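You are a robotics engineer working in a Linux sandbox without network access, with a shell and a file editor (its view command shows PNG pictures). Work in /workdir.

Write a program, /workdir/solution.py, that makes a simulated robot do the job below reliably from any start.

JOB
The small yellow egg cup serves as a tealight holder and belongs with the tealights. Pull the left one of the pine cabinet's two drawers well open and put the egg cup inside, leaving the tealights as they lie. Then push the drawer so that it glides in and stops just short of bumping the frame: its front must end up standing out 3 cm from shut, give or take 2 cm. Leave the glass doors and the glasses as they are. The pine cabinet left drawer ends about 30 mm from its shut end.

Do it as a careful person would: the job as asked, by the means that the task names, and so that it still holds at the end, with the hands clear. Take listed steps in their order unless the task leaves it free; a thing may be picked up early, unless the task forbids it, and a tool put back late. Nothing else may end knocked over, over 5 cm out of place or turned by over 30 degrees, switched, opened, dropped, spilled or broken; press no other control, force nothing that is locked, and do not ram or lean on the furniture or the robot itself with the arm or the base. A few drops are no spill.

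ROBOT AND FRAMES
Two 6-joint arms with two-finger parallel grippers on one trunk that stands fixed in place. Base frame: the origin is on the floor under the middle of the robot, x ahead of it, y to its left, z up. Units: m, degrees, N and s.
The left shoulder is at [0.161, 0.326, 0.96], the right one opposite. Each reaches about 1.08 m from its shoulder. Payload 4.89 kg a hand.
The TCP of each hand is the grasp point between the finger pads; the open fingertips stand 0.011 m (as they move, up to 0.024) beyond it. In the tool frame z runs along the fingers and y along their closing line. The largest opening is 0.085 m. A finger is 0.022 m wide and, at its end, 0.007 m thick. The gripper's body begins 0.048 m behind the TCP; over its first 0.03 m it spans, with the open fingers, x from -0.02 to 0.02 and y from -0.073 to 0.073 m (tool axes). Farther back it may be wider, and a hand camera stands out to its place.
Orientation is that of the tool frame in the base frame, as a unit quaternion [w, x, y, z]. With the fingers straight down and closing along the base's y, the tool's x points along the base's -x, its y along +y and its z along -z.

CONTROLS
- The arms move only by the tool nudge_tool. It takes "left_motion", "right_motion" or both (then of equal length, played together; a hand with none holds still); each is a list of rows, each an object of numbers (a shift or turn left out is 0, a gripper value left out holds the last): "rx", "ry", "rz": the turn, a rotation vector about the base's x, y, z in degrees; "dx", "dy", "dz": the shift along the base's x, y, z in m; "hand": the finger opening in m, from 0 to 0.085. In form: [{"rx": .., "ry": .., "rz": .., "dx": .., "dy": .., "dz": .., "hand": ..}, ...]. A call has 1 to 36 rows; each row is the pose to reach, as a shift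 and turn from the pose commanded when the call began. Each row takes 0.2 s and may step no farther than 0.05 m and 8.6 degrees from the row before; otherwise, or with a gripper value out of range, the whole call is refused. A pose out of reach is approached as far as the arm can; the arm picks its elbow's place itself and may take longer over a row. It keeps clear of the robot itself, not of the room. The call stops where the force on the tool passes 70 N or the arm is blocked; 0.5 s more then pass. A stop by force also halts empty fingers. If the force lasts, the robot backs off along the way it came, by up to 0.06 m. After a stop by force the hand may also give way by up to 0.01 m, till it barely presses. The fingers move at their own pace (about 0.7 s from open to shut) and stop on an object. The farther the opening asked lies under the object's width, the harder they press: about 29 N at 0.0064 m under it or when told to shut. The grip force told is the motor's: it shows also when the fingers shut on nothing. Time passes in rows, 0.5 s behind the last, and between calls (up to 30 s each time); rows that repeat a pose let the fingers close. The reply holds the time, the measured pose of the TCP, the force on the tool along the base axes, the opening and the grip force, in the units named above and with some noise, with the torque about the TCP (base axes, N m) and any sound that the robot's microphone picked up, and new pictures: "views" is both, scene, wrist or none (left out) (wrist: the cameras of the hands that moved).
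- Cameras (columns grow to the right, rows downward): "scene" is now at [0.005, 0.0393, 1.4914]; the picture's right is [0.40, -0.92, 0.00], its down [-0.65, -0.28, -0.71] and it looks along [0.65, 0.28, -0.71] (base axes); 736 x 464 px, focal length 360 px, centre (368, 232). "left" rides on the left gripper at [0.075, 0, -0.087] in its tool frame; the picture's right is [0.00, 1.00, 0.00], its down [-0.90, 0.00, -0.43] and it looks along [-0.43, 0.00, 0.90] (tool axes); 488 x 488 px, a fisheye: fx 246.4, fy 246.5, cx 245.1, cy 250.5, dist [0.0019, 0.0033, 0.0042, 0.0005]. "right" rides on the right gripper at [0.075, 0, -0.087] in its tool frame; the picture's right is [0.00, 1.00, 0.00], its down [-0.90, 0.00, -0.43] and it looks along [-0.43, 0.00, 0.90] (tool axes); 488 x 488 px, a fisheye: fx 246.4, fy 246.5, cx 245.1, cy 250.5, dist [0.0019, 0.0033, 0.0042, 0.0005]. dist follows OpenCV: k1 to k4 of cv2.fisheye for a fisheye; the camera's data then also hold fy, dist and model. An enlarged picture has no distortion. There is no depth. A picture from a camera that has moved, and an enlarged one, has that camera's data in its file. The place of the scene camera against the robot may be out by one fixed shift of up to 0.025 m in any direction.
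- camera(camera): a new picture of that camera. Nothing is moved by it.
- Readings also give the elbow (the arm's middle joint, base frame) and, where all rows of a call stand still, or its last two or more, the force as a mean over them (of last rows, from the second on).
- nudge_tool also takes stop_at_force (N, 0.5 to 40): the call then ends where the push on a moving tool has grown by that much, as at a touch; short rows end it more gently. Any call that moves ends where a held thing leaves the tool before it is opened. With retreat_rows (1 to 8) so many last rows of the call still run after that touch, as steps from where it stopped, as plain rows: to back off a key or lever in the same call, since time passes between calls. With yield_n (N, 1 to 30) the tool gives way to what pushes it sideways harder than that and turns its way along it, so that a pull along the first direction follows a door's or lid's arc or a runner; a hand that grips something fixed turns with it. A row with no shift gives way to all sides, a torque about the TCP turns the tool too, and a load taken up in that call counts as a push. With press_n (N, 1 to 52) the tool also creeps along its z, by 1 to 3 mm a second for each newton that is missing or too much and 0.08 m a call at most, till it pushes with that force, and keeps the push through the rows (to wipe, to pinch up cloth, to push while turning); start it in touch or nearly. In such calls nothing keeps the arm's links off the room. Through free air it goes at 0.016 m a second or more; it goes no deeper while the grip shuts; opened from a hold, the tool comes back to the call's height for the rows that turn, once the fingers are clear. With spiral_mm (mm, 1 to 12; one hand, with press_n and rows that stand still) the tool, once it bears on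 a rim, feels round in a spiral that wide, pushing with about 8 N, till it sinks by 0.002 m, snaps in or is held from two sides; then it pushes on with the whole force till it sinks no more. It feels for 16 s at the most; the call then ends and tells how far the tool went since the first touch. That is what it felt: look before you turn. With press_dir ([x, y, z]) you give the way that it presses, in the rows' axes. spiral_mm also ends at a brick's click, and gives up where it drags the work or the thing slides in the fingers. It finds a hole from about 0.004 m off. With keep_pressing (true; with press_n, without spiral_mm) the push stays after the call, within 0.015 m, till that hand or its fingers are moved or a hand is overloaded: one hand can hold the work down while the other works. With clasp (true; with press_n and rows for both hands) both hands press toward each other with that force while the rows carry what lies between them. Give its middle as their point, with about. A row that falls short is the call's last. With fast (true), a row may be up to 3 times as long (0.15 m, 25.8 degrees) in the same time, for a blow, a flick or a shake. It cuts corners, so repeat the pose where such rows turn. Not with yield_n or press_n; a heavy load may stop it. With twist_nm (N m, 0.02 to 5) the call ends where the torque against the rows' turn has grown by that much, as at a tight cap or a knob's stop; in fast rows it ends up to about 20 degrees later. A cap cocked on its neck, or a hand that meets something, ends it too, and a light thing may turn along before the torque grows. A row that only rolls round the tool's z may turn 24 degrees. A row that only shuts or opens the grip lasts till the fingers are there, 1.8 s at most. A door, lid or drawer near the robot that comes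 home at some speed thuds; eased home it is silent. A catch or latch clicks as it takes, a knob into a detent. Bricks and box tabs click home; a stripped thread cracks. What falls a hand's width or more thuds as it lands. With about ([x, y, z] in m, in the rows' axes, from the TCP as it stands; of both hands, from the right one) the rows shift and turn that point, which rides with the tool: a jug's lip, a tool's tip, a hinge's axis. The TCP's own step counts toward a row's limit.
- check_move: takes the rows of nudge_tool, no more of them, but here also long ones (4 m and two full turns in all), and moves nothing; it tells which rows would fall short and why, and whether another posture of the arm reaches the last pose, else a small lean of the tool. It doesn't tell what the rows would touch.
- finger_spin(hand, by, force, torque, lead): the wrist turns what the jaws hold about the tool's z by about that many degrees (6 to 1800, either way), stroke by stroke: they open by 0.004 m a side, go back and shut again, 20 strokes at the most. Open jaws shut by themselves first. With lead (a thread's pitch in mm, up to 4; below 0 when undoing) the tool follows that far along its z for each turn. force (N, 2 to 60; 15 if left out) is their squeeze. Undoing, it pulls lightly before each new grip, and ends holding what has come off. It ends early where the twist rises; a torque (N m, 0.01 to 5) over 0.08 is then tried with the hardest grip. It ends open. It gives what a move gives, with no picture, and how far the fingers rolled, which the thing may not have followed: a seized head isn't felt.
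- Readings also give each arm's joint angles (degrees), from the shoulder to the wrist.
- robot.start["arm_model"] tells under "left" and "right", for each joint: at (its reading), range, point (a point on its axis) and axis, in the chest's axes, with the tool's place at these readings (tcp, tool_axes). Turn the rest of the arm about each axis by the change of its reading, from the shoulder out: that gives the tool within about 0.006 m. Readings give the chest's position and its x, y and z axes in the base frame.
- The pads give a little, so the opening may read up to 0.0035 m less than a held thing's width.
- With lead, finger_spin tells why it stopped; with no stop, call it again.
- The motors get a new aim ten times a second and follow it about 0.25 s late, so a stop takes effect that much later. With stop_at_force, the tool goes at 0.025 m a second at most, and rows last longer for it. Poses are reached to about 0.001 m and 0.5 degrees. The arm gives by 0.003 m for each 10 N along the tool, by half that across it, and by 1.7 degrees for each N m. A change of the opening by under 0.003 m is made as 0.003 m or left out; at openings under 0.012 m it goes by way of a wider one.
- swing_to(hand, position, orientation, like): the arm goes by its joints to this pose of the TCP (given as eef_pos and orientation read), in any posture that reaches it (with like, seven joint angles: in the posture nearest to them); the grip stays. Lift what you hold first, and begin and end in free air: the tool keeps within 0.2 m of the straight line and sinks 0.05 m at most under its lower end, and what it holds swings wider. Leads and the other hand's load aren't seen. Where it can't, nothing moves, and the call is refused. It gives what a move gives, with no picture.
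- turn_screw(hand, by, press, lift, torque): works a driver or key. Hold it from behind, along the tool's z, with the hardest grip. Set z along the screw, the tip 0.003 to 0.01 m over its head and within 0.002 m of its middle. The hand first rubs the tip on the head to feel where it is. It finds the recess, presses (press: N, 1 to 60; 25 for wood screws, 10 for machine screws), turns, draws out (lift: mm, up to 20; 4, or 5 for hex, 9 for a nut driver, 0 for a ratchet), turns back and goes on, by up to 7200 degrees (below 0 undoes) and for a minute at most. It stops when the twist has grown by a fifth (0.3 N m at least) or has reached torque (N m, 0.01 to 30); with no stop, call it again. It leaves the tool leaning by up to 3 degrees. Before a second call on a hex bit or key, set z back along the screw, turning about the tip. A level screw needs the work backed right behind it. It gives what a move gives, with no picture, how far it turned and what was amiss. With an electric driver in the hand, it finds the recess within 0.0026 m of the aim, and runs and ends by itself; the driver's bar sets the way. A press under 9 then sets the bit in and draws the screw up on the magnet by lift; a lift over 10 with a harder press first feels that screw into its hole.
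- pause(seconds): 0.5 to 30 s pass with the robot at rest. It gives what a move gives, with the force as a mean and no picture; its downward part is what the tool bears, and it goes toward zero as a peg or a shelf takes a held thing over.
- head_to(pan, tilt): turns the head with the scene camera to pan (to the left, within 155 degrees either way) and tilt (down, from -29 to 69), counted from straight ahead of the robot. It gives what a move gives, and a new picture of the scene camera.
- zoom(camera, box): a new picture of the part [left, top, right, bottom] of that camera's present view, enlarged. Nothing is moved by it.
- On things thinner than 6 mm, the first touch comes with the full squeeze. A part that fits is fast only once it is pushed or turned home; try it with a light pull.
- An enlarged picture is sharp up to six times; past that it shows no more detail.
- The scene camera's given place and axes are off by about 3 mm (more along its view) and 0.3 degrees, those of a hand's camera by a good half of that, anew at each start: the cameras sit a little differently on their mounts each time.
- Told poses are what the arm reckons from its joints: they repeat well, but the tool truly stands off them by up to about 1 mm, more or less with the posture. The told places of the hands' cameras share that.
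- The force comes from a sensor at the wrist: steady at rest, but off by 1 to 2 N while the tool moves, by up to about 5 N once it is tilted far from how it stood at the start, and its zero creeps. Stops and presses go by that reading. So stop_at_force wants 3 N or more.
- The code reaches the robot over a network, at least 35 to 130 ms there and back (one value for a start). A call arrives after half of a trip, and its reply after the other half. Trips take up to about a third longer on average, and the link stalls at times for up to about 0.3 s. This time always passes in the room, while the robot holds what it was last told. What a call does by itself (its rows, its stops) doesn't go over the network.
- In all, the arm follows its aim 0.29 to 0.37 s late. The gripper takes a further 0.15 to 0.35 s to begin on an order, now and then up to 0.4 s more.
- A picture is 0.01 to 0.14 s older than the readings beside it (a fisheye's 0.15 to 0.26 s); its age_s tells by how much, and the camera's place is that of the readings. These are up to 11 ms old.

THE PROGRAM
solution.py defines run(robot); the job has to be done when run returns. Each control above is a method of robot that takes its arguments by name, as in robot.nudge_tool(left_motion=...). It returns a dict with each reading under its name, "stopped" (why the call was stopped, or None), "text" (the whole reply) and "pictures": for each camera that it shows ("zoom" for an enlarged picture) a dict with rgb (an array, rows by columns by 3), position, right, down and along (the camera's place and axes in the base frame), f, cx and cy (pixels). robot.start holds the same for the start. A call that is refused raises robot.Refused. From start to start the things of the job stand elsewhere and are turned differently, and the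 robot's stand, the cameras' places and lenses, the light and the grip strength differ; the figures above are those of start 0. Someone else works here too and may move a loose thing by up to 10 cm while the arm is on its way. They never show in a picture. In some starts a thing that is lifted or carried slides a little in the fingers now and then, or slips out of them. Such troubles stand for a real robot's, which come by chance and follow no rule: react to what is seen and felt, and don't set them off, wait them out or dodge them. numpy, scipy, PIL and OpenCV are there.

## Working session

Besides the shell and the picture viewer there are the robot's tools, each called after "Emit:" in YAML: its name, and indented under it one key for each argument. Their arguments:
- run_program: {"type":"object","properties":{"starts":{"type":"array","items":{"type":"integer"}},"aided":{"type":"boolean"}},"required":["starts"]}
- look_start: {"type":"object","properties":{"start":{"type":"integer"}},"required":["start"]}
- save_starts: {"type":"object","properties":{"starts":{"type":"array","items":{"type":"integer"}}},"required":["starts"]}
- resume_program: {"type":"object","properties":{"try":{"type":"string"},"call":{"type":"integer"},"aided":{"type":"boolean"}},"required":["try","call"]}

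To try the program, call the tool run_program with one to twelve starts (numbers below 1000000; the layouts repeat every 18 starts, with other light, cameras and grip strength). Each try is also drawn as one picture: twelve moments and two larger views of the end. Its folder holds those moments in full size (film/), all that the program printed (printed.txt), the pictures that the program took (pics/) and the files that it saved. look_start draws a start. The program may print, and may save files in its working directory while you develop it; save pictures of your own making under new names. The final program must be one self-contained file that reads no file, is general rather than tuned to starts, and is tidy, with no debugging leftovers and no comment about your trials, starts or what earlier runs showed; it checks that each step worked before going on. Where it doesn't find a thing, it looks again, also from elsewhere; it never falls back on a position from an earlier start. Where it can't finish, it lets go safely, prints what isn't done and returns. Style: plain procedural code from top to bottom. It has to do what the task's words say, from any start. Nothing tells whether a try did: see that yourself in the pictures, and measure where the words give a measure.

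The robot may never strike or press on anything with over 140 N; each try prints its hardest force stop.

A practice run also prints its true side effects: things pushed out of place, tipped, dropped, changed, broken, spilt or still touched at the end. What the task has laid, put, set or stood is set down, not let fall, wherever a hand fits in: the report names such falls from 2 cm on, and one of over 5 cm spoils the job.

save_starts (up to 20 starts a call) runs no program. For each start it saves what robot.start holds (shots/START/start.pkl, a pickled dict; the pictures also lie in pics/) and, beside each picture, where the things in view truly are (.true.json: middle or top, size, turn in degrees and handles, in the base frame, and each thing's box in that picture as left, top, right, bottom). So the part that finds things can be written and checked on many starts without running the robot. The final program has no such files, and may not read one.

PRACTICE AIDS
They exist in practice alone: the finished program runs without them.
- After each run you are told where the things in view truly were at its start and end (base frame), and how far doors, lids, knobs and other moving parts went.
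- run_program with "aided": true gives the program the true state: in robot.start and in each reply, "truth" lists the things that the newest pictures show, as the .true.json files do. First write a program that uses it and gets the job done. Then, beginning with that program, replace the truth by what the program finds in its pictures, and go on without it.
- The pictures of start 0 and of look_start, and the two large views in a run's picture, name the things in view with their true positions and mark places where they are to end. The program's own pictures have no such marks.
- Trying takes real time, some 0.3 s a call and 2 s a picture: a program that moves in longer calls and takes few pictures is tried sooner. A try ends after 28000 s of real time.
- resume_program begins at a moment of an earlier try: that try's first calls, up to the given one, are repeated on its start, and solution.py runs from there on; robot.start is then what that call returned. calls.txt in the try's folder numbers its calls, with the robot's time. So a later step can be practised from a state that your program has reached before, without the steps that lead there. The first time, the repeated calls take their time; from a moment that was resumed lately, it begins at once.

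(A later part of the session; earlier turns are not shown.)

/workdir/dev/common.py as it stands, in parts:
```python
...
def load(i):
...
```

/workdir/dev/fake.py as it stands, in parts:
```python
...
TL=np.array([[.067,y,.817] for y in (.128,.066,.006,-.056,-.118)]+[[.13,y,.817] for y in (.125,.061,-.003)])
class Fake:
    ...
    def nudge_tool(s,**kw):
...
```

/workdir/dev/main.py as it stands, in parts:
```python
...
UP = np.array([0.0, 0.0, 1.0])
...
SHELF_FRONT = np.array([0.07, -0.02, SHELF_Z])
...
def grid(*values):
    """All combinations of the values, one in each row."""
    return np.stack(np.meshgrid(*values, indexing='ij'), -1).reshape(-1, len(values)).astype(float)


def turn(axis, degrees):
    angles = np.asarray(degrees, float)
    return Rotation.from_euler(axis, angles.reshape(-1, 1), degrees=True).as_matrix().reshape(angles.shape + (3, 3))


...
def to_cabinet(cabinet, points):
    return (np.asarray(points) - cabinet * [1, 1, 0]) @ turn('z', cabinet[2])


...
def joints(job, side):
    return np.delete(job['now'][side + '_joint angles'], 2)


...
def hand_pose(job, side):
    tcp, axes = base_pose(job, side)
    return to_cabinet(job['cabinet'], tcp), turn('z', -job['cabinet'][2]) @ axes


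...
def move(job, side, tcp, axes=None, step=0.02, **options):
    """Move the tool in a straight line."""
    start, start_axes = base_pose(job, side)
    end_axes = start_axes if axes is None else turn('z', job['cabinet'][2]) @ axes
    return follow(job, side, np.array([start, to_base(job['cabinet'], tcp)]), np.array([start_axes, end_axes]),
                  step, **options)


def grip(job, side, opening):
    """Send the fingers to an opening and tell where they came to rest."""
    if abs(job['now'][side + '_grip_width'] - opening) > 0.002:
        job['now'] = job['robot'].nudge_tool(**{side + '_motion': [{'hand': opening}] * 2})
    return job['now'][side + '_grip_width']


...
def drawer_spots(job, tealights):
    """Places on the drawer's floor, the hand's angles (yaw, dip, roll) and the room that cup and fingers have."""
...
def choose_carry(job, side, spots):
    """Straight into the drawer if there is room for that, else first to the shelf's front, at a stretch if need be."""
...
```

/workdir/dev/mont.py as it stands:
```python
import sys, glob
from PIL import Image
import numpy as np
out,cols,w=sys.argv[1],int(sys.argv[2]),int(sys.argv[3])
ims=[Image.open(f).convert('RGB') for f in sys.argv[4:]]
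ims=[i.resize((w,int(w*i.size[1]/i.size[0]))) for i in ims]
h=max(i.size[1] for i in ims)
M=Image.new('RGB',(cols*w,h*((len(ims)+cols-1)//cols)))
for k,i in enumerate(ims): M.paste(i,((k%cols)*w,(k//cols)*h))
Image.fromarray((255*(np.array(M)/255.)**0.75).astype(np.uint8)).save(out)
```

```bash
cd /workdir && grep -v -e tealight -e route runs/015_start35/log.txt | sed -n '18,48p' | cut -c1-150 | sed -e 's/F\[[^]]*\]//'; ls runs/015_start35/pics | grep png | tr '\n' ' '
```

```text
  #13 t40.2 l n18 [0.6078, 0.0688, 1.0018]  w0.066   cup[0.832, -0.146, 0.981]/0
  #14 camera {'camera': 'left'}
rest 0.01803
  #15 camera {'camera': 'left'}
cup [0.0364 -0.1208 0.96] 0.02727
look 0 35 0.3 0.02755 [18.16 27.22 93.36 172.6 68.66 164.1]
  #16 t43.3 l n8 [0.7232, -0.0314, 1.079]  w0.066   cup[0.832, -0.146, 0.981]/0
  #17 camera {'camera': 'left'}
cup [0.135 -0.0062 0.96] 0.211
carry 0.01 [0 55 0] [-0.0345 -0.07 0.817] [-30 55 0] gaps -0.006818 0.03 0.03 -0.01442
carry 0.01 [5 40 0] [0.07 -0.02 0.96] [0 40 0] gaps 0.03602 0.03 0.03 0.03602
  #18 t50.3 l n7 [0.7804, -0.1044, 1.0107]  w0.066   cup[0.761, -0.17, 0.981]/0
  #19 camera {'camera': 'left'}
cup [0.1016 -0.074 0.96] 0.09865
  #20 camera {'camera': 'left'}
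cup [0.101 -0.0736 0.96] 0.07597
look 0 35 0.3 0.02755 [18.16 27.22 93.36 172.6 68.66 164.1]
  #21 t52.9 l n6 [0.7241, -0.0312, 1.079]  w0.066   cup[0.761, -0.17, 0.981]/0
  #22 camera {'camera': 'left'}
cup [0.101 -0.0728 0.96] 0.2189
carry 0.01 [0 55 0] [-0.0345 -0.07 0.817] [-30 55 0] gaps 0.02129 0.03 0.03 0.01722
  #23 t56.3 l n6 [0.7143, -0.125, 1.0131]  w0.066   cup[0.761, -0.17, 0.981]/0
  #24 camera {'camera': 'left'}
cup [0.1002 -0.0738 0.96] 0.207
  #25 t58.9 l n8 [0.7315, -0.1423, 1.0072]  w0.066   cup[0.761, -0.17, 0.981]/0
  #26 camera {'camera': 'left'}
cup [0.0984 -0.075 0.96] 0.2586
  #27 t61.8 l n10 [0.7548, -0.1669, 0.9983]  w0.066   cup[0.761, -0.17, 0.981]/0
  #28 t63.5 l n2 [0.7547, -0.1669, 0.9987]  w0.0449   cup[0.759, -0.172, 0.981]/0
  #29 t64.7 l n2 [0.7546, -0.1669, 1.009]  w0.0449   cup[0.759, -0.172, 0.992]/0
  #30 t67.6 l n11 [0.6654, -0.0687, 1.0104]  w0.0449   cup[0.667, -0.076, 0.993]/1
000_left.png 000_right.png 000_scene.png 006_left.png 015_left.png 019_left.png 020_left.png 023_left.png 026_left.png 027_left.png 029_left.png 032_left.png 034_left.png 047_left.png 055_left.png 
```

```bash
cd /workdir/dev && cat > t_mc.py <<'EOF'
import common, sys, numpy as np, main as m
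from fake import TL
m.log=lambda *a:None
rng=np.random.default_rng(1)
for i in map(int,sys.argv[1:]):
    s,th,pose=common.load(i); s=dict(s); s['right_joint angles']=np.insert(m.FOLDED,2,0)
    job={'now':s,'cabinet':np.array([pose[0],pose[1],np.degrees(pose[2])]),'out':0.204}
    c0=m.to_cabinet(job['cabinet'],th['egg cup']['centre']); c0[2]=.96
    spots=m.drawer_spots(job,TL-[job['out'],0,0]); bad=[]; n=0; low=0
    for a in np.arange(0,360,30):
        for d in (0.065,0.095):
            c=c0+d*np.array([np.cos(np.radians(a)),np.sin(np.radians(a)),0])
            if c[0]<0.045 or c[1]>0.153: continue
            n+=1; job['cup']=c
            try: low+=m.choose_carry(job,'left',spots)['gap']<0.008
            except m.Unfinished: bad.append(np.round(c[:2],2).tolist())
    print(i,np.round(c0[:2],3),f'{len(bad)}/{n} tight {low}',bad,flush=True)
EOF
(timeout 570 python3 t_mc.py 0 1 2 3 4 5 6 7 8 > /tmp/a.txt &  timeout 570 python3 t_mc.py 9 10 11 12 13 14 15 16 17 > /tmp/b.txt; wait); cat /tmp/a.txt /tmp/b.txt
```

```text
0 [ 0.12  -0.032] 0/21 tight 0 []
1 [ 0.122 -0.007] 0/21 tight 0 []
2 [ 0.191 -0.047] 0/24 tight 1 []
3 [0.117 0.009] 0/21 tight 0 []
4 [ 0.064 -0.003] 0/14 tight 0 []
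5 [ 0.088 -0.035] 0/16 tight 0 []
6 [0.071 0.011] 0/14 tight 0 []
7 [0.072 0.026] 0/14 tight 0 []
8 [ 0.072 -0.03 ] 0/14 tight 0 []
9 [0.204 0.008] 3/24 tight 0 [[0.3, 0.01], [0.29, 0.06], [0.29, -0.04]]
10 [ 0.216 -0.002] 4/24 tight 1 [[0.31, -0.0], [0.3, 0.05], [0.26, 0.08], [0.3, -0.05]]
11 [0.053 0.044] 0/14 tight 0 []
12 [ 0.106 -0.026] 0/20 tight 0 []
13 [ 0.108 -0.037] 0/20 tight 0 []
14 [0.137 0.041] 0/23 tight 0 []
15 [ 0.076 -0.024] 0/14 tight 0 []
```

```bash
cd /workdir/dev && cat > t_deep.py <<'EOF'
import common, sys, numpy as np, main as m
from fake import TL
logs=[]
m.log=lambda *a:logs.append(a)
def shelf_spots():
    spots = m.grid([m.SHELF_FRONT[0]], m.SHELF_FRONT[1] + np.array([-0.02, 0, 0.02]), [m.SHELF_Z],
                 np.arange(-30, 46, 10), [10,12,15,*np.arange(20, 56, 5)], [-8, 0, 8])
    return spots[:, :3], spots[:, 3:], np.full(len(spots), m.GOOD_GAP)
m.shelf_spots=shelf_spots
s,th,pose=common.load(10); s=dict(s); s['right_joint angles']=np.insert(m.FOLDED,2,0)
job={'now':s,'cabinet':np.array([pose[0],pose[1],np.degrees(pose[2])]),'out':0.204}
spots=m.drawer_spots(job,TL-[job['out'],0,0])
for c in [[0.216,0],[.25,0],[.27,0],[.28,0],[0.3, 0.01], [0.29, 0.06], [0.29, -0.04],[0.31, -0.0], [0.3, 0.05], [0.26, 0.08], [0.3, -0.05]]:
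    job['cup']=np.array([*c,.96]); logs.clear()
    try: m.choose_carry(job,'left',spots); ok='ok'
    except m.Unfinished: ok='FAIL'
    print(c,ok,[(a[1],a[2].tolist(),round(float(a[6]),3),round(float(a[9]),3)) for a in logs[1:]])
EOF
python3 t_deep.py
```

```text
[0.216, 0] ok [(0.01, [20.0, 30.0, -8.0], 0.025, 0.026)]
[0.25, 0] ok [(0.01, [5.0, 30.0, 8.0], 0.025, 0.02)]
[0.27, 0] ok [(0.01, [5.0, 20.0, 8.0], -0.017, -0.019), (0.018, [5.0, 30.0, 8.0], 0.024, 0.015)]
[0.28, 0] ok [(0.01, [40.0, 30.0, 0.0], -1.0, -1.0), (0.018, [40.0, 35.0, 0.0], -1.0, -1.0), (0.026, [0.0, 25.0, 8.0], 0.007, 0.007)]
[0.3, 0.01] FAIL [(0.01, [40.0, 35.0, 0.0], -1.0, -1.0), (0.018, [40.0, 35.0, 0.0], -1.0, -1.0), (0.026, [40.0, 30.0, 0.0], -1.0, -1.0)]
[0.29, 0.06] FAIL [(0.01, [30.0, 45.0, 0.0], -1.0, -1.0), (0.018, [40.0, 30.0, 0.0], -1.0, -1.0), (0.026, [40.0, 30.0, 0.0], -1.0, -1.0)]
[0.29, -0.04] FAIL [(0.01, [40.0, 30.0, 0.0], -1.0, -1.0), (0.018, [40.0, 45.0, 0.0], -1.0, -1.0), (0.026, [0.0, 20.0, 8.0], -0.018, -0.012)]
[0.31, -0.0] FAIL [(0.01, [30.0, 35.0, 0.0], -1.0, -1.0), (0.018, [40.0, 35.0, 0.0], -1.0, -1.0), (0.026, [40.0, 30.0, 0.0], -1.0, -1.0)]
[0.3, 0.05] FAIL [(0.01, [30.0, 35.0, 0.0], -1.0, -1.0), (0.018, [40.0, 35.0, 0.0], -1.0, -1.0), (0.026, [40.0, 30.0, 0.0], -1.0, -1.0)]
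[0.26, 0.08] FAIL [(0.01, [45.0, 35.0, 0.0], -1.0, -1.0), (0.018, [15.0, 25.0, 8.0], -0.01, -0.01), (0.026, [25.0, 25.0, -8.0], 0.004, 0.011)]
[0.3, -0.05] FAIL [(0.01, [40.0, 45.0, 0.0], -1.0, -1.0), (0.018, [30.0, 45.0, 0.0], -1.0, -1.0), (0.026, [40.0, 45.0, 0.0], -1.0, -1.0)]
```

```bash
cd /workdir && cat > dev/drophook.py <<'EOF'

_carry = carry_cup
def carry_cup(job, side, height, end, axes):
    if end[2] < 0.9 and not job.get('dropped'):
        job['dropped'] = True
        here = hand_pose(job, side)[0] * [1, 1, 0] + height * UP
        move(job, side, here)
        share = [1.0, 0.8, 0.9][int(abs(job['cabinet'][0]) * 1e4) % 3]
        move(job, side, here + share * (end * [1, 1, 0] + height * UP - here), axes)
        job['now'] = job['robot'].nudge_tool(**{side + '_motion': [{'hand': 0.049, 'dz': -0.002 * k, 'rx': 2 * k} for k in range(6)]})
        grip(job, side, 0.03)
        return False
    return _carry(job, side, height, end, axes)
EOF
cat dev/main.py dev/devtail.py dev/drophook.py > solution.py
```

```text
(no output)
```

Emit:
run_program:
  starts: [4,5,7,15]
  aided: true

```text
start 4: the program ran to its end; ended at 84 s after 37 calls; force stops 0; side effects: egg cup was dropped, not set down; egg cup was let fall 15 cm into its place; picture: runs/016_start4/film.png
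truly, at the start (base frame, m): pine cabinet left drawer middle [0.882, -0.119, 0.851], slid to 0.0 (shut 0.0, open 0.215); egg cup middle [0.857, -0.097, 0.981], turned 147.0 degrees; pine cabinet left drawer inside top [0.927, -0.165, 0.817], turned -135.0 degrees; tumbler middle [0.601, -0.4, 1.265], turned -142.0 degrees; tumbler middle [0.663, -0.335, 1.265], turned -132.0 degrees; tumbler middle [0.538, -0.463, 1.265], turned -130.0 degrees; tumbler middle [0.727, -0.274, 1.265], turned -150.0 degrees; pine cabinet right glass door middle [0.536, -0.338, 1.476], turned to 0.0 degrees (shut 0.0, open 92.0); wine glass middle [0.651, -0.357, 1.055], turned -133.0 degrees; wine glass middle [0.581, -0.425, 1.055], turned -129.0 degrees; wine glass middle [0.721, -0.286, 1.055], turned -131.0 degrees; tumbler middle [0.79, -0.212, 1.265], turned -133.0 degrees; tumbler middle [0.852, -0.15, 1.265], turned -115.0 degrees; pine cabinet left glass door middle [0.807, 0.222, 1.476], turned to 90.0 degrees (shut 0.0, open 92.0)
truly, at the end (base frame, m): pine cabinet left drawer middle [0.863, -0.1, 0.851], slid to 0.0268 (shut 0.0, open 0.215); egg cup middle [0.88, -0.203, 0.838], turned 130.0 degrees; pine cabinet left drawer inside top [0.908, -0.146, 0.817], turned -135.0 degrees; wine glass middle [0.721, -0.286, 1.055], turned -131.0 degrees; wine glass middle [0.651, -0.357, 1.055], turned -133.0 degrees; pine cabinet right drawer middle [0.599, -0.402, 0.851], slid to 0.0 (shut 0.0, open 0.215); tumbler middle [0.852, -0.15, 1.265], turned -115.0 degrees; tumbler middle [0.79, -0.212, 1.265], turned -133.0 degrees
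truly, parts that move: pine cabinet left drawer slides from 0 (shut) to 215 (open) mm: 0 at the start, 0 to 204.1 on the way, 26.8 at the end; pine cabinet right glass door turns from 0 (shut) to 92 (open) degrees: 0 at the start, 0 to 0 on the way, 0 at the end; pine cabinet left glass door turns from 0 (shut) to 92 (open) degrees: 90 at the start, 90 to 90 on the way, 90 at the end; pine cabinet right drawer slides from 0 (shut) to 215 (open) mm: 0 at the start, 0 to 0 on the way, 0 at the end; pine cabinet left lower door turns from 0 (shut) to 92 (open) degrees: 0 at the start, 0 to 0 on the way, 0 at the end

start 5: the program ran to its end; ended at 84 s after 36 calls; force stops 0; side effects: egg cup was dropped, not set down; egg cup was let fall 14 cm into its place; picture: runs/016_start5/film.png
truly, at the start (base frame, m): pine cabinet left drawer middle [0.846, -0.154, 0.851], slid to 0.0 (shut 0.0, open 0.215); egg cup middle [0.815, -0.172, 0.981], turned -40.0 degrees; pine cabinet left drawer inside top [0.892, -0.2, 0.817], turned -135.0 degrees; tumbler middle [0.566, -0.435, 1.265], turned -142.0 degrees; pine cabinet right glass door middle [0.501, -0.374, 1.476], turned to 0.0 degrees (shut 0.0, open 92.0); tumbler middle [0.503, -0.498, 1.265], turned -130.0 degrees; tumbler middle [0.691, -0.31, 1.265], turned -150.0 degrees; wine glass middle [0.608, -0.442, 1.055], turned -133.0 degrees; wine glass middle [0.538, -0.511, 1.055], turned -129.0 degrees; tumbler middle [0.755, -0.247, 1.265], turned -133.0 degrees; wine glass middle [0.678, -0.372, 1.055], turned -131.0 degrees; pine cabinet left glass door middle [0.772, 0.186, 1.476], turned to 90.0 degrees (shut 0.0, open 92.0); tumbler middle [0.817, -0.185, 1.265], turned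 -115.0 degrees
truly, at the end (base frame, m): pine cabinet left drawer middle [0.827, -0.135, 0.851], slid to 0.0273 (shut 0.0, open 0.215); egg cup middle [0.841, -0.245, 0.838], turned -57.0 degrees; pine cabinet left drawer inside top [0.872, -0.181, 0.817], turned -135.0 degrees; wine glass middle [0.678, -0.372, 1.055], turned -131.0 degrees; pine cabinet right drawer middle [0.564, -0.437, 0.851], slid to 0.0 (shut 0.0, open 0.215); tumbler middle [0.817, -0.185, 1.265], turned -115.0 degrees; tumbler middle [0.755, -0.247, 1.265], turned -133.0 degrees; pine cabinet right glass door middle [0.501, -0.374, 1.476], turned to 0.0 degrees (shut 0.0, open 92.0)
truly, parts that move: pine cabinet left drawer slides from 0 (shut) to 215 (open) mm: 0 at the start, 0 to 204.3 on the way, 27.3 at the end; pine cabinet right glass door turns from 0 (shut) to 92 (open) degrees: 0 at the start, 0 to 0 on the way, 0 at the end; pine cabinet left glass door turns from 0 (shut) to 92 (open) degrees: 90 at the start, 90 to 90 on the way, 90 at the end; pine cabinet right drawer slides from 0 (shut) to 215 (open) mm: 0 at the start, 0 to 0 on the way, 0 at the end; pine cabinet left lower door turns from 0 (shut) to 92 (open) degrees: 0 at the start, 0 to 0 on the way, 0 at the end

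start 7: the program ran to its end; ended at 109 s after 51 calls; force stops 0; side effects: egg cup was dropped, not set down; egg cup was let fall 14 cm into its place; picture: runs/016_start7/film.png
truly, at the start (base frame, m): pine cabinet left drawer middle [0.882, -0.119, 0.851], slid to 0.0 (shut 0.0, open 0.215); egg cup middle [0.883, -0.082, 0.981], turned 76.0 degrees; tumbler middle [0.601, -0.4, 1.265], turned -142.0 degrees; tumbler middle [0.538, -0.463, 1.265], turned -130.0 degrees; pine cabinet right glass door middle [0.536, -0.338, 1.476], turned to 0.0 degrees (shut 0.0, open 92.0); tumbler middle [0.727, -0.274, 1.265], turned -150.0 degrees; wine glass middle [0.651, -0.415, 1.055], turned -133.0 degrees; wine glass middle [0.581, -0.483, 1.055], turned -129.0 degrees; wine glass middle [0.721, -0.344, 1.055], turned -131.0 degrees; tumbler middle [0.79, -0.212, 1.265], turned -133.0 degrees; tumbler middle [0.852, -0.15, 1.265], turned -115.0 degrees
truly, at the end (base frame, m): pine cabinet left drawer middle [0.861, -0.098, 0.851], slid to 0.0291 (shut 0.0, open 0.215); egg cup middle [0.864, -0.197, 0.838], turned 30.0 degrees; pine cabinet left drawer inside top [0.907, -0.145, 0.817], turned -135.0 degrees; tealight middle [0.883, -0.123, 0.825], turned -121.0 degrees; tealight middle [0.972, -0.034, 0.825], turned -129.0 degrees; wine glass middle [0.721, -0.344, 1.055], turned -131.0 degrees; pine cabinet right drawer middle [0.599, -0.402, 0.851], slid to 0.0 (shut 0.0, open 0.215); tumbler middle [0.852, -0.15, 1.265], turned -115.0 degrees; tumbler middle [0.79, -0.212, 1.265], turned -133.0 degrees
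truly, parts that move: pine cabinet left drawer slides from 0 (shut) to 215 (open) mm: 0 at the start, 0 to 203.2 on the way, 29.1 at the end; pine cabinet right glass door turns from 0 (shut) to 92 (open) degrees: 0 at the start, 0 to 0 on the way, 0 at the end; pine cabinet right drawer slides from 0 (shut) to 215 (open) mm: 0 at the start, 0 to 0 on the way, 0 at the end; pine cabinet left lower door turns from 0 (shut) to 92 (open) degrees: 0 at the start, 0 to 0 on the way, 0 at the end

start 15: the program ran to its end; ended at 87 s after 37 calls; force stops 0; side effects: egg cup was dropped, not set down; egg cup was let fall 15 cm into its place; picture: runs/016_start15/film.png
truly, at the start (base frame, m): pine cabinet left drawer middle [0.811, -0.119, 0.851], slid to 0.0 (shut 0.0, open 0.215); egg cup middle [0.779, -0.12, 0.981], turned 109.0 degrees; pine cabinet left drawer inside top [0.856, -0.165, 0.817], turned -135.0 degrees; tumbler middle [0.531, -0.4, 1.265], turned -142.0 degrees; tumbler middle [0.592, -0.335, 1.265], turned -132.0 degrees; tumbler middle [0.467, -0.463, 1.265], turned -130.0 degrees; wine glass middle [0.574, -0.363, 1.055], turned -133.0 degrees; wine glass middle [0.503, -0.433, 1.055], turned -129.0 degrees; pine cabinet right glass door middle [0.466, -0.339, 1.476], turned to 0.0 degrees (shut 0.0, open 92.0); wine glass middle [0.643, -0.293, 1.055], turned -131.0 degrees; tumbler middle [0.719, -0.212, 1.265], turned -133.0 degrees; pine cabinet left glass door middle [0.737, 0.222, 1.476], turned to 90.0 degrees (shut 0.0, open 92.0); tumbler middle [0.781, -0.15, 1.265], turned -115.0 degrees
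truly, at the end (base frame, m): pine cabinet left drawer middle [0.789, -0.097, 0.851], slid to 0.0315 (shut 0.0, open 0.215); egg cup middle [0.81, -0.209, 0.838], turned 82.0 degrees; pine cabinet left drawer inside top [0.834, -0.143, 0.817], turned -135.0 degrees; tealight middle [0.811, -0.122, 0.825], turned -121.0 degrees; tealight middle [0.9, -0.033, 0.825], turned -129.0 degrees; wine glass middle [0.643, -0.293, 1.055], turned -131.0 degrees; pine cabinet right glass door middle [0.466, -0.339, 1.476], turned to 0.0 degrees (shut 0.0, open 92.0); wine glass middle [0.574, -0.363, 1.055], turned -133.0 degrees; pine cabinet right drawer middle [0.529, -0.402, 0.851], slid to 0.0 (shut 0.0, open 0.215); tumbler middle [0.719, -0.212, 1.265], turned -133.0 degrees; tumbler middle [0.781, -0.15, 1.265], turned -115.0 degrees
truly, parts that move: pine cabinet left drawer slides from 0 (shut) to 215 (open) mm: 0 at the start, 0 to 203.8 on the way, 31.5 at the end; pine cabinet right glass door turns from 0 (shut) to 92 (open) degrees: 0 at the start, 0 to 0 on the way, 0 at the end; pine cabinet left glass door turns from 0 (shut) to 92 (open) degrees: 90 at the start, 90 to 90 on the way, 90 at the end; pine cabinet right drawer slides from 0 (shut) to 215 (open) mm: 0 at the start, 0 to 0 on the way, 0 at the end; pine cabinet left lower door turns from 0 (shut) to 92 (open) degrees: 0 at the start, 0 to 0 on the way, 0 at the end
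```

```bash
cd /workdir && cat > dev/drophook.py <<'EOF'

_carry = carry_cup
def carry_cup(job, side, height, end, axes):
    if end[2] < 0.9 and not job.get('dropped'):
        job['dropped'] = True
        here = hand_pose(job, side)[0] * [1, 1, 0] + height * UP
        move(job, side, here)
        there = end * [1, 1, 0] + height * UP + [-0.01, 0.02, 0]
        move(job, side, there, axes)
        move(job, side, there, axes @ turn('z', -100 * np.sign(joints(job, side)[5])))
        job['now'] = job['robot'].nudge_tool(**{side + '_motion': [{'hand': 0.06}] * 3})
        grip(job, side, 0.03)
        move(job, side, there, axes)
        return False
    return _carry(job, side, height, end, axes)
EOF
cat dev/main.py dev/devtail.py dev/drophook.py > solution.py
```

```text
(no output)
```

Emit:
run_program:
  starts: [4,5,15]
  aided: true

```text
start 4: the program ran to its end; ended at 89 s after 39 calls; force stops 0; side effects: egg cup was dropped, not set down; egg cup was let fall 15 cm into its place; picture: runs/017_start4/film.png
truly, at the start (base frame, m): pine cabinet left drawer middle [0.882, -0.119, 0.851], slid to 0.0 (shut 0.0, open 0.215); egg cup middle [0.857, -0.097, 0.981], turned 147.0 degrees; pine cabinet left drawer inside top [0.927, -0.165, 0.817], turned -135.0 degrees; tumbler middle [0.601, -0.4, 1.265], turned -142.0 degrees; tumbler middle [0.663, -0.335, 1.265], turned -132.0 degrees; tumbler middle [0.538, -0.463, 1.265], turned -130.0 degrees; tumbler middle [0.727, -0.274, 1.265], turned -150.0 degrees; pine cabinet right glass door middle [0.536, -0.338, 1.476], turned to 0.0 degrees (shut 0.0, open 92.0); wine glass middle [0.651, -0.357, 1.055], turned -133.0 degrees; wine glass middle [0.581, -0.425, 1.055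], turned -129.0 degrees; wine glass middle [0.721, -0.286, 1.055], turned -131.0 degrees; tumbler middle [0.79, -0.212, 1.265], turned -133.0 degrees; tumbler middle [0.852, -0.15, 1.265], turned -115.0 degrees; pine cabinet left glass door middle [0.807, 0.222, 1.476], turned to 90.0 degrees (shut 0.0, open 92.0)
truly, at the end (base frame, m): pine cabinet left drawer middle [0.862, -0.099, 0.851], slid to 0.0273 (shut 0.0, open 0.215); egg cup middle [0.88, -0.164, 0.838], turned 164.0 degrees; pine cabinet left drawer inside top [0.908, -0.146, 0.817], turned -135.0 degrees; wine glass middle [0.721, -0.286, 1.055], turned -131.0 degrees; wine glass middle [0.651, -0.357, 1.055], turned -133.0 degrees; pine cabinet right drawer middle [0.599, -0.402, 0.851], slid to 0.0 (shut 0.0, open 0.215); tumbler middle [0.852, -0.15, 1.265], turned -115.0 degrees; tumbler middle [0.79, -0.212, 1.265], turned -133.0 degrees
truly, parts that move: pine cabinet left drawer slides from 0 (shut) to 215 (open) mm: 0 at the start, 0 to 203.9 on the way, 27.3 at the end; pine cabinet right glass door turns from 0 (shut) to 92 (open) degrees: 0 at the start, 0 to 0 on the way, 0 at the end; pine cabinet left glass door turns from 0 (shut) to 92 (open) degrees: 90 at the start, 90 to 90 on the way, 90 at the end; pine cabinet right drawer slides from 0 (shut) to 215 (open) mm: 0 at the start, 0 to 0 on the way, 0 at the end; pine cabinet left lower door turns from 0 (shut) to 92 (open) degrees: 0 at the start, 0 to 0 on the way, 0 at the end

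start 5: the program ran to its end; ended at 87 s after 38 calls; force stops 0; side effects: egg cup was dropped, not set down; egg cup was let fall 13 cm into its place; picture: runs/017_start5/film.png
truly, at the start (base frame, m): pine cabinet left drawer middle [0.846, -0.154, 0.851], slid to 0.0 (shut 0.0, open 0.215); egg cup middle [0.815, -0.172, 0.981], turned -40.0 degrees; pine cabinet left drawer inside top [0.892, -0.2, 0.817], turned -135.0 degrees; tumbler middle [0.566, -0.435, 1.265], turned -142.0 degrees; pine cabinet right glass door middle [0.501, -0.374, 1.476], turned to 0.0 degrees (shut 0.0, open 92.0); tumbler middle [0.503, -0.498, 1.265], turned -130.0 degrees; tumbler middle [0.691, -0.31, 1.265], turned -150.0 degrees; wine glass middle [0.608, -0.442, 1.055], turned -133.0 degrees; wine glass middle [0.538, -0.511, 1.055], turned -129.0 degrees; tumbler middle [0.755, -0.247, 1.265], turned -133.0 degrees; wine glass middle [0.678, -0.372, 1.055], turned -131.0 degrees; pine cabinet left glass door middle [0.772, 0.186, 1.476], turned to 90.0 degrees (shut 0.0, open 92.0); tumbler middle [0.817, -0.185, 1.265], turned -115.0 degrees
truly, at the end (base frame, m): pine cabinet left drawer middle [0.827, -0.135, 0.851], slid to 0.0269 (shut 0.0, open 0.215); egg cup middle [0.84, -0.203, 0.838], turned -7.0 degrees; pine cabinet left drawer inside top [0.873, -0.181, 0.817], turned -135.0 degrees; wine glass middle [0.678, -0.372, 1.055], turned -131.0 degrees; pine cabinet right drawer middle [0.564, -0.437, 0.851], slid to 0.0 (shut 0.0, open 0.215); tumbler middle [0.817, -0.185, 1.265], turned -115.0 degrees; tumbler middle [0.755, -0.247, 1.265], turned -133.0 degrees; pine cabinet right glass door middle [0.501, -0.374, 1.476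], turned to 0.0 degrees (shut 0.0, open 92.0)
truly, parts that move: pine cabinet left drawer slides from 0 (shut) to 215 (open) mm: 0 at the start, 0 to 203.4 on the way, 26.9 at the end; pine cabinet right glass door turns from 0 (shut) to 92 (open) degrees: 0 at the start, 0 to 0 on the way, 0 at the end; pine cabinet left glass door turns from 0 (shut) to 92 (open) degrees: 90 at the start, 90 to 90 on the way, 90 at the end; pine cabinet right drawer slides from 0 (shut) to 215 (open) mm: 0 at the start, 0 to 0 on the way, 0 at the end; pine cabinet left lower door turns from 0 (shut) to 92 (open) degrees: 0 at the start, 0 to 0 on the way, 0 at the end

start 15: the program ran to its end; ended at 112 s after 53 calls; force stops 0; side effects: egg cup was dropped, not set down; egg cup was let fall 14 cm into its place; picture: runs/017_start15/film.png
truly, at the start (base frame, m): pine cabinet left drawer middle [0.811, -0.119, 0.851], slid to 0.0 (shut 0.0, open 0.215); egg cup middle [0.779, -0.12, 0.981], turned 109.0 degrees; pine cabinet left drawer inside top [0.856, -0.165, 0.817], turned -135.0 degrees; tumbler middle [0.531, -0.4, 1.265], turned -142.0 degrees; tumbler middle [0.592, -0.335, 1.265], turned -132.0 degrees; tumbler middle [0.467, -0.463, 1.265], turned -130.0 degrees; wine glass middle [0.574, -0.363, 1.055], turned -133.0 degrees; wine glass middle [0.503, -0.433, 1.055], turned -129.0 degrees; pine cabinet right glass door middle [0.466, -0.339, 1.476], turned to 0.0 degrees (shut 0.0, open 92.0); wine glass middle [0.643, -0.293, 1.055], turned -131.0 degrees; tumbler middle [0.719, -0.212, 1.265], turned -133.0 degrees; pine cabinet left glass door middle [0.737, 0.222, 1.476], turned to 90.0 degrees (shut 0.0, open 92.0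); tumbler middle [0.781, -0.15, 1.265], turned -115.0 degrees
truly, at the end (base frame, m): pine cabinet left drawer middle [0.789, -0.097, 0.851], slid to 0.0317 (shut 0.0, open 0.215); egg cup middle [0.8, -0.177, 0.838], turned 104.0 degrees; pine cabinet left drawer inside top [0.834, -0.143, 0.817], turned -135.0 degrees; tealight middle [0.811, -0.119, 0.825], turned -120.0 degrees; tealight middle [0.9, -0.033, 0.825], turned -129.0 degrees; wine glass middle [0.643, -0.293, 1.055], turned -131.0 degrees; pine cabinet right glass door middle [0.466, -0.339, 1.476], turned to 0.0 degrees (shut 0.0, open 92.0); wine glass middle [0.574, -0.363, 1.055], turned -133.0 degrees; pine cabinet right drawer middle [0.529, -0.402, 0.851], slid to 0.0 (shut 0.0, open 0.215); tumbler middle [0.781, -0.15, 1.265], turned -115.0 degrees; tumbler middle [0.719, -0.212, 1.265], turned -133.0 degrees
truly, parts that move: pine cabinet left drawer slides from 0 (shut) to 215 (open) mm: 0 at the start, 0 to 204.3 on the way, 31.7 at the end; pine cabinet right glass door turns from 0 (shut) to 92 (open) degrees: 0 at the start, 0 to 0 on the way, 0 at the end; pine cabinet left glass door turns from 0 (shut) to 92 (open) degrees: 90 at the start, 90 to 90 on the way, 90 at the end; pine cabinet right drawer slides from 0 (shut) to 215 (open) mm: 0 at the start, 0 to 0 on the way, 0 at the end; pine cabinet left lower door turns from 0 (shut) to 92 (open) degrees: 0 at the start, 0 to 0 on the way, 0 at the end
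```

```bash
cd /workdir && for s in 4 5 15; do echo == $s; grep -E "^cup|^look|cup\[" runs/017_start$s/log.txt | tail -14 | head -8 | cut -c1-120| sed -e 's/F\[[^]]*\]//'; done; f=""; for s in 4 5 15; do f="$f $(ls runs/017_start$s/pics/*_left.png | tail -2 | head -1)"; done; python3 dev/mont.py /tmp/m.png 3 420 $f
```

```text
== 4
  #25 t55.9 l n10 [0.7475, -0.0492, 1.0105]  w0.0444   cup[0.749, -0.054, 0.993]/0
  #26 t59.0 l n23 [0.7477, -0.0482, 1.0103]  w0.0444  left hand out of reach, approached as far as th
  #27 t60.8 l n3 [0.7477, -0.0483, 1.0103]  w0.06  heard: thud cup[0.756, -0.039, 0.838]/0
  #28 t62.5 l n2 [0.7477, -0.0483, 1.0103]  w0.03   cup[0.756, -0.039, 0.838]/0
  #29 t65.6 l n12 [0.7482, -0.0478, 1.0107]  w0.03   cup[0.756, -0.039, 0.838]/0
  #30 t67.3 l n2 [0.7482, -0.0478, 1.0107]  w0.066   cup[0.756, -0.039, 0.838]/0
  #31 t68.4 l n2 [0.7481, -0.0475, 1.0096]  w0.066   cup[0.756, -0.039, 0.838]/0
cup [-0.0495 -0.039 0.817] 0.2126
== 5
  #24 t56.5 l n2 [0.8097, -0.1676, 1.0093]  w0.0449   cup[0.815, -0.172, 0.991]/0
  #25 t59.4 l n11 [0.7113, -0.0863, 1.0104]  w0.0444   cup[0.713, -0.092, 0.982]/2
  #26 t62.5 l n23 [0.7118, -0.0845, 1.0101]  w0.0444  left hand out of reach, approached as far as th
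  #27 t64.4 l n3 [0.7117, -0.0845, 1.0101]  w0.06  heard: thud cup[0.715, -0.078, 0.838]/0
  #28 t66.0 l n2 [0.7117, -0.0845, 1.0101]  w0.03   cup[0.715, -0.078, 0.838]/0
  #29 t68.9 l n11 [0.7107, -0.0855, 1.0103]  w0.03   cup[0.715, -0.078, 0.838]/0
  #30 t70.6 l n2 [0.7107, -0.0855, 1.0103]  w0.066   cup[0.715, -0.078, 0.838]/0
  #31 t71.7 l n2 [0.7107, -0.0855, 1.0103]  w0.066   cup[0.715, -0.078, 0.838]/0
== 15
  #39 t79.7 l n2 [0.7568, -0.1225, 1.0097]  w0.0423   cup[0.762, -0.129, 0.992]/0
  #40 t82.5 l n10 [0.6706, -0.0497, 1.0109]  w0.0423   cup[0.673, -0.057, 0.993]/0
  #41 t85.9 l n23 [0.672, -0.0479, 1.0102]  w0.0423  left hand out of reach, approached as far as the 
  #42 t87.9 l n3 [0.672, -0.048, 1.0103]  w0.06  heard: thud cup[0.678, -0.055, 0.838]/0
  #43 t89.4 l n2 [0.672, -0.048, 1.0103]  w0.0299   cup[0.678, -0.055, 0.838]/0
  #44 t92.4 l n11 [0.6709, -0.05, 1.0102]  w0.0299   cup[0.678, -0.055, 0.838]/0
  #45 t94.1 l n2 [0.6709, -0.05, 1.0102]  w0.066   cup[0.678, -0.055, 0.838]/0
  #46 t95.3 l n2 [0.6709, -0.05, 1.0102]  w0.066   cup[0.678, -0.055, 0.838]/0
```

View /tmp/m.png

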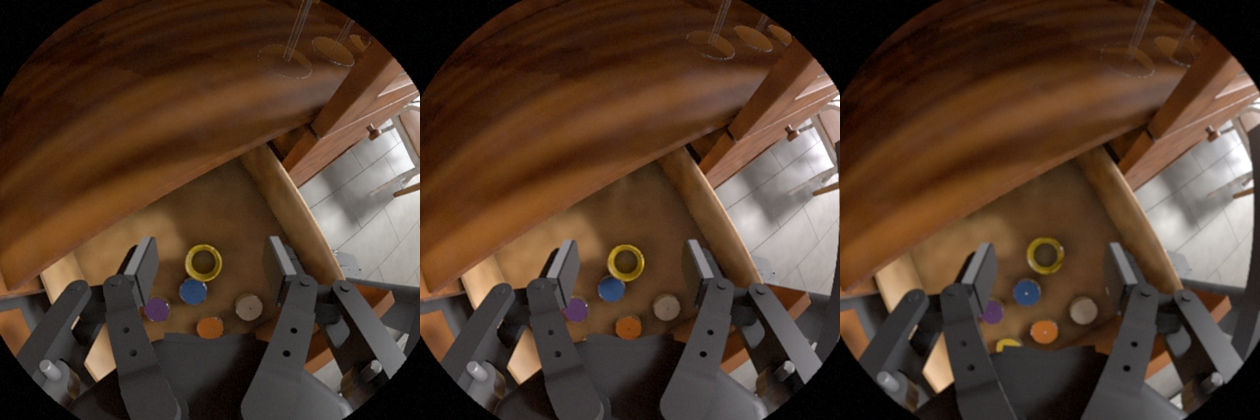

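```bash
cd /workdir && sed -i 's/-100 \* np.sign/105 * np.sign/' dev/drophook.py && cat dev/main.py dev/devtail.py dev/drophook.py > solution.py
```

```text
(no output)
```

Emit:
run_program:
  starts: [4,5,11]
  aided: true

```text
start 4: the program ran to its end; ended at 93 s after 41 calls; force stops 0; side effects: egg cup was dropped, not set down; egg cup was let fall 16 cm into its place; picture: runs/018_start4/film.png
truly, at the start (base frame, m): pine cabinet left drawer middle [0.882, -0.119, 0.851], slid to 0.0 (shut 0.0, open 0.215); egg cup middle [0.857, -0.097, 0.981], turned 147.0 degrees; pine cabinet left drawer inside top [0.927, -0.165, 0.817], turned -135.0 degrees; tumbler middle [0.601, -0.4, 1.265], turned -142.0 degrees; tumbler middle [0.663, -0.335, 1.265], turned -132.0 degrees; tumbler middle [0.538, -0.463, 1.265], turned -130.0 degrees; tumbler middle [0.727, -0.274, 1.265], turned -150.0 degrees; pine cabinet right glass door middle [0.536, -0.338, 1.476], turned to 0.0 degrees (shut 0.0, open 92.0); wine glass middle [0.651, -0.357, 1.055], turned -133.0 degrees; wine glass middle [0.581, -0.425, 1.055], turned -129.0 degrees; wine glass middle [0.721, -0.286, 1.055], turned -131.0 degrees; tumbler middle [0.79, -0.212, 1.265], turned -133.0 degrees; tumbler middle [0.852, -0.15, 1.265], turned -115.0 degrees; pine cabinet left glass door middle [0.807, 0.222, 1.476], turned to 90.0 degrees (shut 0.0, open 92.0)
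truly, at the end (base frame, m): pine cabinet left drawer middle [0.862, -0.099, 0.851], slid to 0.0278 (shut 0.0, open 0.215); pine cabinet left drawer inside top [0.907, -0.145, 0.817], turned -135.0 degrees; wine glass middle [0.721, -0.286, 1.055], turned -131.0 degrees; wine glass middle [0.651, -0.357, 1.055], turned -133.0 degrees; pine cabinet right drawer middle [0.599, -0.402, 0.851], slid to 0.0 (shut 0.0, open 0.215); tumbler middle [0.852, -0.15, 1.265], turned -115.0 degrees; tumbler middle [0.79, -0.212, 1.265], turned -133.0 degrees
truly, parts that move: pine cabinet left drawer slides from 0 (shut) to 215 (open) mm: 0 at the start, 0 to 203.8 on the way, 27.8 at the end; pine cabinet right glass door turns from 0 (shut) to 92 (open) degrees: 0 at the start, 0 to 0 on the way, 0 at the end; pine cabinet left glass door turns from 0 (shut) to 92 (open) degrees: 90 at the start, 90 to 90 on the way, 90 at the end; pine cabinet right drawer slides from 0 (shut) to 215 (open) mm: 0 at the start, 0 to 0 on the way, 0 at the end; pine cabinet left lower door turns from 0 (shut) to 92 (open) degrees: 0 at the start, 0 to 0 on the way, 0 at the end

start 5: the program ran to its end; ended at 91 s after 38 calls; force stops 0; side effects: egg cup was dropped, not set down; egg cup was let fall 14 cm into its place; picture: runs/018_start5/film.png
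truly, at the start (base frame, m): pine cabinet left drawer middle [0.846, -0.154, 0.851], slid to 0.0 (shut 0.0, open 0.215); egg cup middle [0.815, -0.172, 0.981], turned -40.0 degrees; pine cabinet left drawer inside top [0.892, -0.2, 0.817], turned -135.0 degrees; tumbler middle [0.566, -0.435, 1.265], turned -142.0 degrees; pine cabinet right glass door middle [0.501, -0.374, 1.476], turned to 0.0 degrees (shut 0.0, open 92.0); tumbler middle [0.503, -0.498, 1.265], turned -130.0 degrees; tumbler middle [0.691, -0.31, 1.265], turned -150.0 degrees; wine glass middle [0.608, -0.442, 1.055], turned -133.0 degrees; wine glass middle [0.538, -0.511, 1.055], turned -129.0 degrees; tumbler middle [0.755, -0.247, 1.265], turned -133.0 degrees; wine glass middle [0.678, -0.372, 1.055], turned -131.0 degrees; pine cabinet left glass door middle [0.772, 0.186, 1.476], turned to 90.0 degrees (shut 0.0, open 92.0); tumbler middle [0.817, -0.185, 1.265], turned -115.0 degrees
truly, at the end (base frame, m): pine cabinet left drawer middle [0.827, -0.135, 0.851], slid to 0.0275 (shut 0.0, open 0.215); pine cabinet left drawer inside top [0.872, -0.181, 0.817], turned -135.0 degrees; wine glass middle [0.678, -0.372, 1.055], turned -131.0 degrees; pine cabinet right drawer middle [0.564, -0.437, 0.851], slid to 0.0 (shut 0.0, open 0.215); tumbler middle [0.817, -0.185, 1.265], turned -115.0 degrees; tumbler middle [0.755, -0.247, 1.265], turned -133.0 degrees; pine cabinet right glass door middle [0.501, -0.374, 1.476], turned to 0.0 degrees (shut 0.0, open 92.0)
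truly, parts that move: pine cabinet left drawer slides from 0 (shut) to 215 (open) mm: 0 at the start, 0 to 204 on the way, 27.5 at the end; pine cabinet right glass door turns from 0 (shut) to 92 (open) degrees: 0 at the start, 0 to 0 on the way, 0 at the end; pine cabinet left glass door turns from 0 (shut) to 92 (open) degrees: 90 at the start, 90 to 90 on the way, 90 at the end; pine cabinet right drawer slides from 0 (shut) to 215 (open) mm: 0 at the start, 0 to 0 on the way, 0 at the end; pine cabinet left lower door turns from 0 (shut) to 92 (open) degrees: 0 at the start, 0 to 0 on the way, 0 at the end

start 11: the program ran to its end; ended at 97 s after 39 calls; force stops 0; side effects: egg cup was dropped, not set down; egg cup was let fall 14 cm into its place; picture: runs/018_start11/film.png
truly, at the start (base frame, m): pine cabinet left drawer middle [0.846, -0.084, 0.851], slid to 0.0 (shut 0.0, open 0.215); egg cup middle [0.846, -0.021, 0.981], turned 141.0 degrees; tumbler middle [0.566, -0.364, 1.265], turned -142.0 degrees; tumbler middle [0.627, -0.3, 1.265], turned -132.0 degrees; pine cabinet right glass door middle [0.501, -0.303, 1.476], turned to 0.0 degrees (shut 0.0, open 92.0); tumbler middle [0.502, -0.427, 1.265], turned -130.0 degrees; tumbler middle [0.754, -0.177, 1.265], turned -133.0 degrees; tumbler middle [0.817, -0.115, 1.265], turned -115.0 degrees
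truly, at the end (base frame, m): pine cabinet left drawer middle [0.826, -0.063, 0.851], slid to 0.0286 (shut 0.0, open 0.215); egg cup middle [0.833, -0.134, 0.838], turned -59.0 degrees; pine cabinet left drawer inside top [0.871, -0.11, 0.817], turned -135.0 degrees; tealight middle [0.848, -0.088, 0.825], turned -121.0 degrees; tealight middle [0.89, -0.042, 0.825], turned -134.0 degrees; tealight middle [0.937, 0.0, 0.825], turned -129.0 degrees; pine cabinet right drawer middle [0.564, -0.367, 0.851], slid to 0.0 (shut 0.0, open 0.215); pine cabinet right glass door middle [0.501, -0.303, 1.476], turned to 0.0 degrees (shut 0.0, open 92.0); tumbler middle [0.817, -0.115, 1.265], turned -115.0 degrees; tumbler middle [0.754, -0.177, 1.265], turned -133.0 degrees
truly, parts that move: pine cabinet left drawer slides from 0 (shut) to 215 (open) mm: 0 at the start, 0 to 204.3 on the way, 28.6 at the end; pine cabinet right glass door turns from 0 (shut) to 92 (open) degrees: 0 at the start, 0 to 0 on the way, 0 at the end; pine cabinet right drawer slides from 0 (shut) to 215 (open) mm: 0 at the start, 0 to 0 on the way, 0 at the end; pine cabinet left lower door turns from 0 (shut) to 92 (open) degrees: 0 at the start, 0 to 0 on the way, 0 at the end
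```

```bash
cd /workdir && for s in 4 5 11; do echo == $s; grep -A12 "thud" runs/018_start$s/log.txt | grep -E "^cup|^look|thud" | cut -c1-120| sed -e 's/F\[[^]]*\]//'; done; f=""; for s in 4 5 11; do f="$f $(ls runs/018_start$s/pics/*_left.png | tail -2 | head -1)"; done; python3 dev/mont.py /tmp/m.png 3 420 $f
```

```text
== 4
  #30 t65.8 l n3 [0.7475, -0.0482, 1.0101]  w0.0604  heard: thud cup[0.777, -0.096, 0.838]/86
cup [0.0059 -0.0652 0.817] 0.2041
== 5
  #27 t66.1 l n3 [0.7107, -0.0857, 1.0098]  w0.0607  heard: thud cup[0.712, -0.131, 0.838]/86
cup [-0.0154 -0.077 0.817] 0.1324
== 11
  #27 t64.7 l n3 [0.6989, -0.012, 1.0108]  w0.0605  heard: thud cup[0.708, -0.01, 0.838]/0
cup [-0.0513 -0.0514 0.817] 0.2926
```

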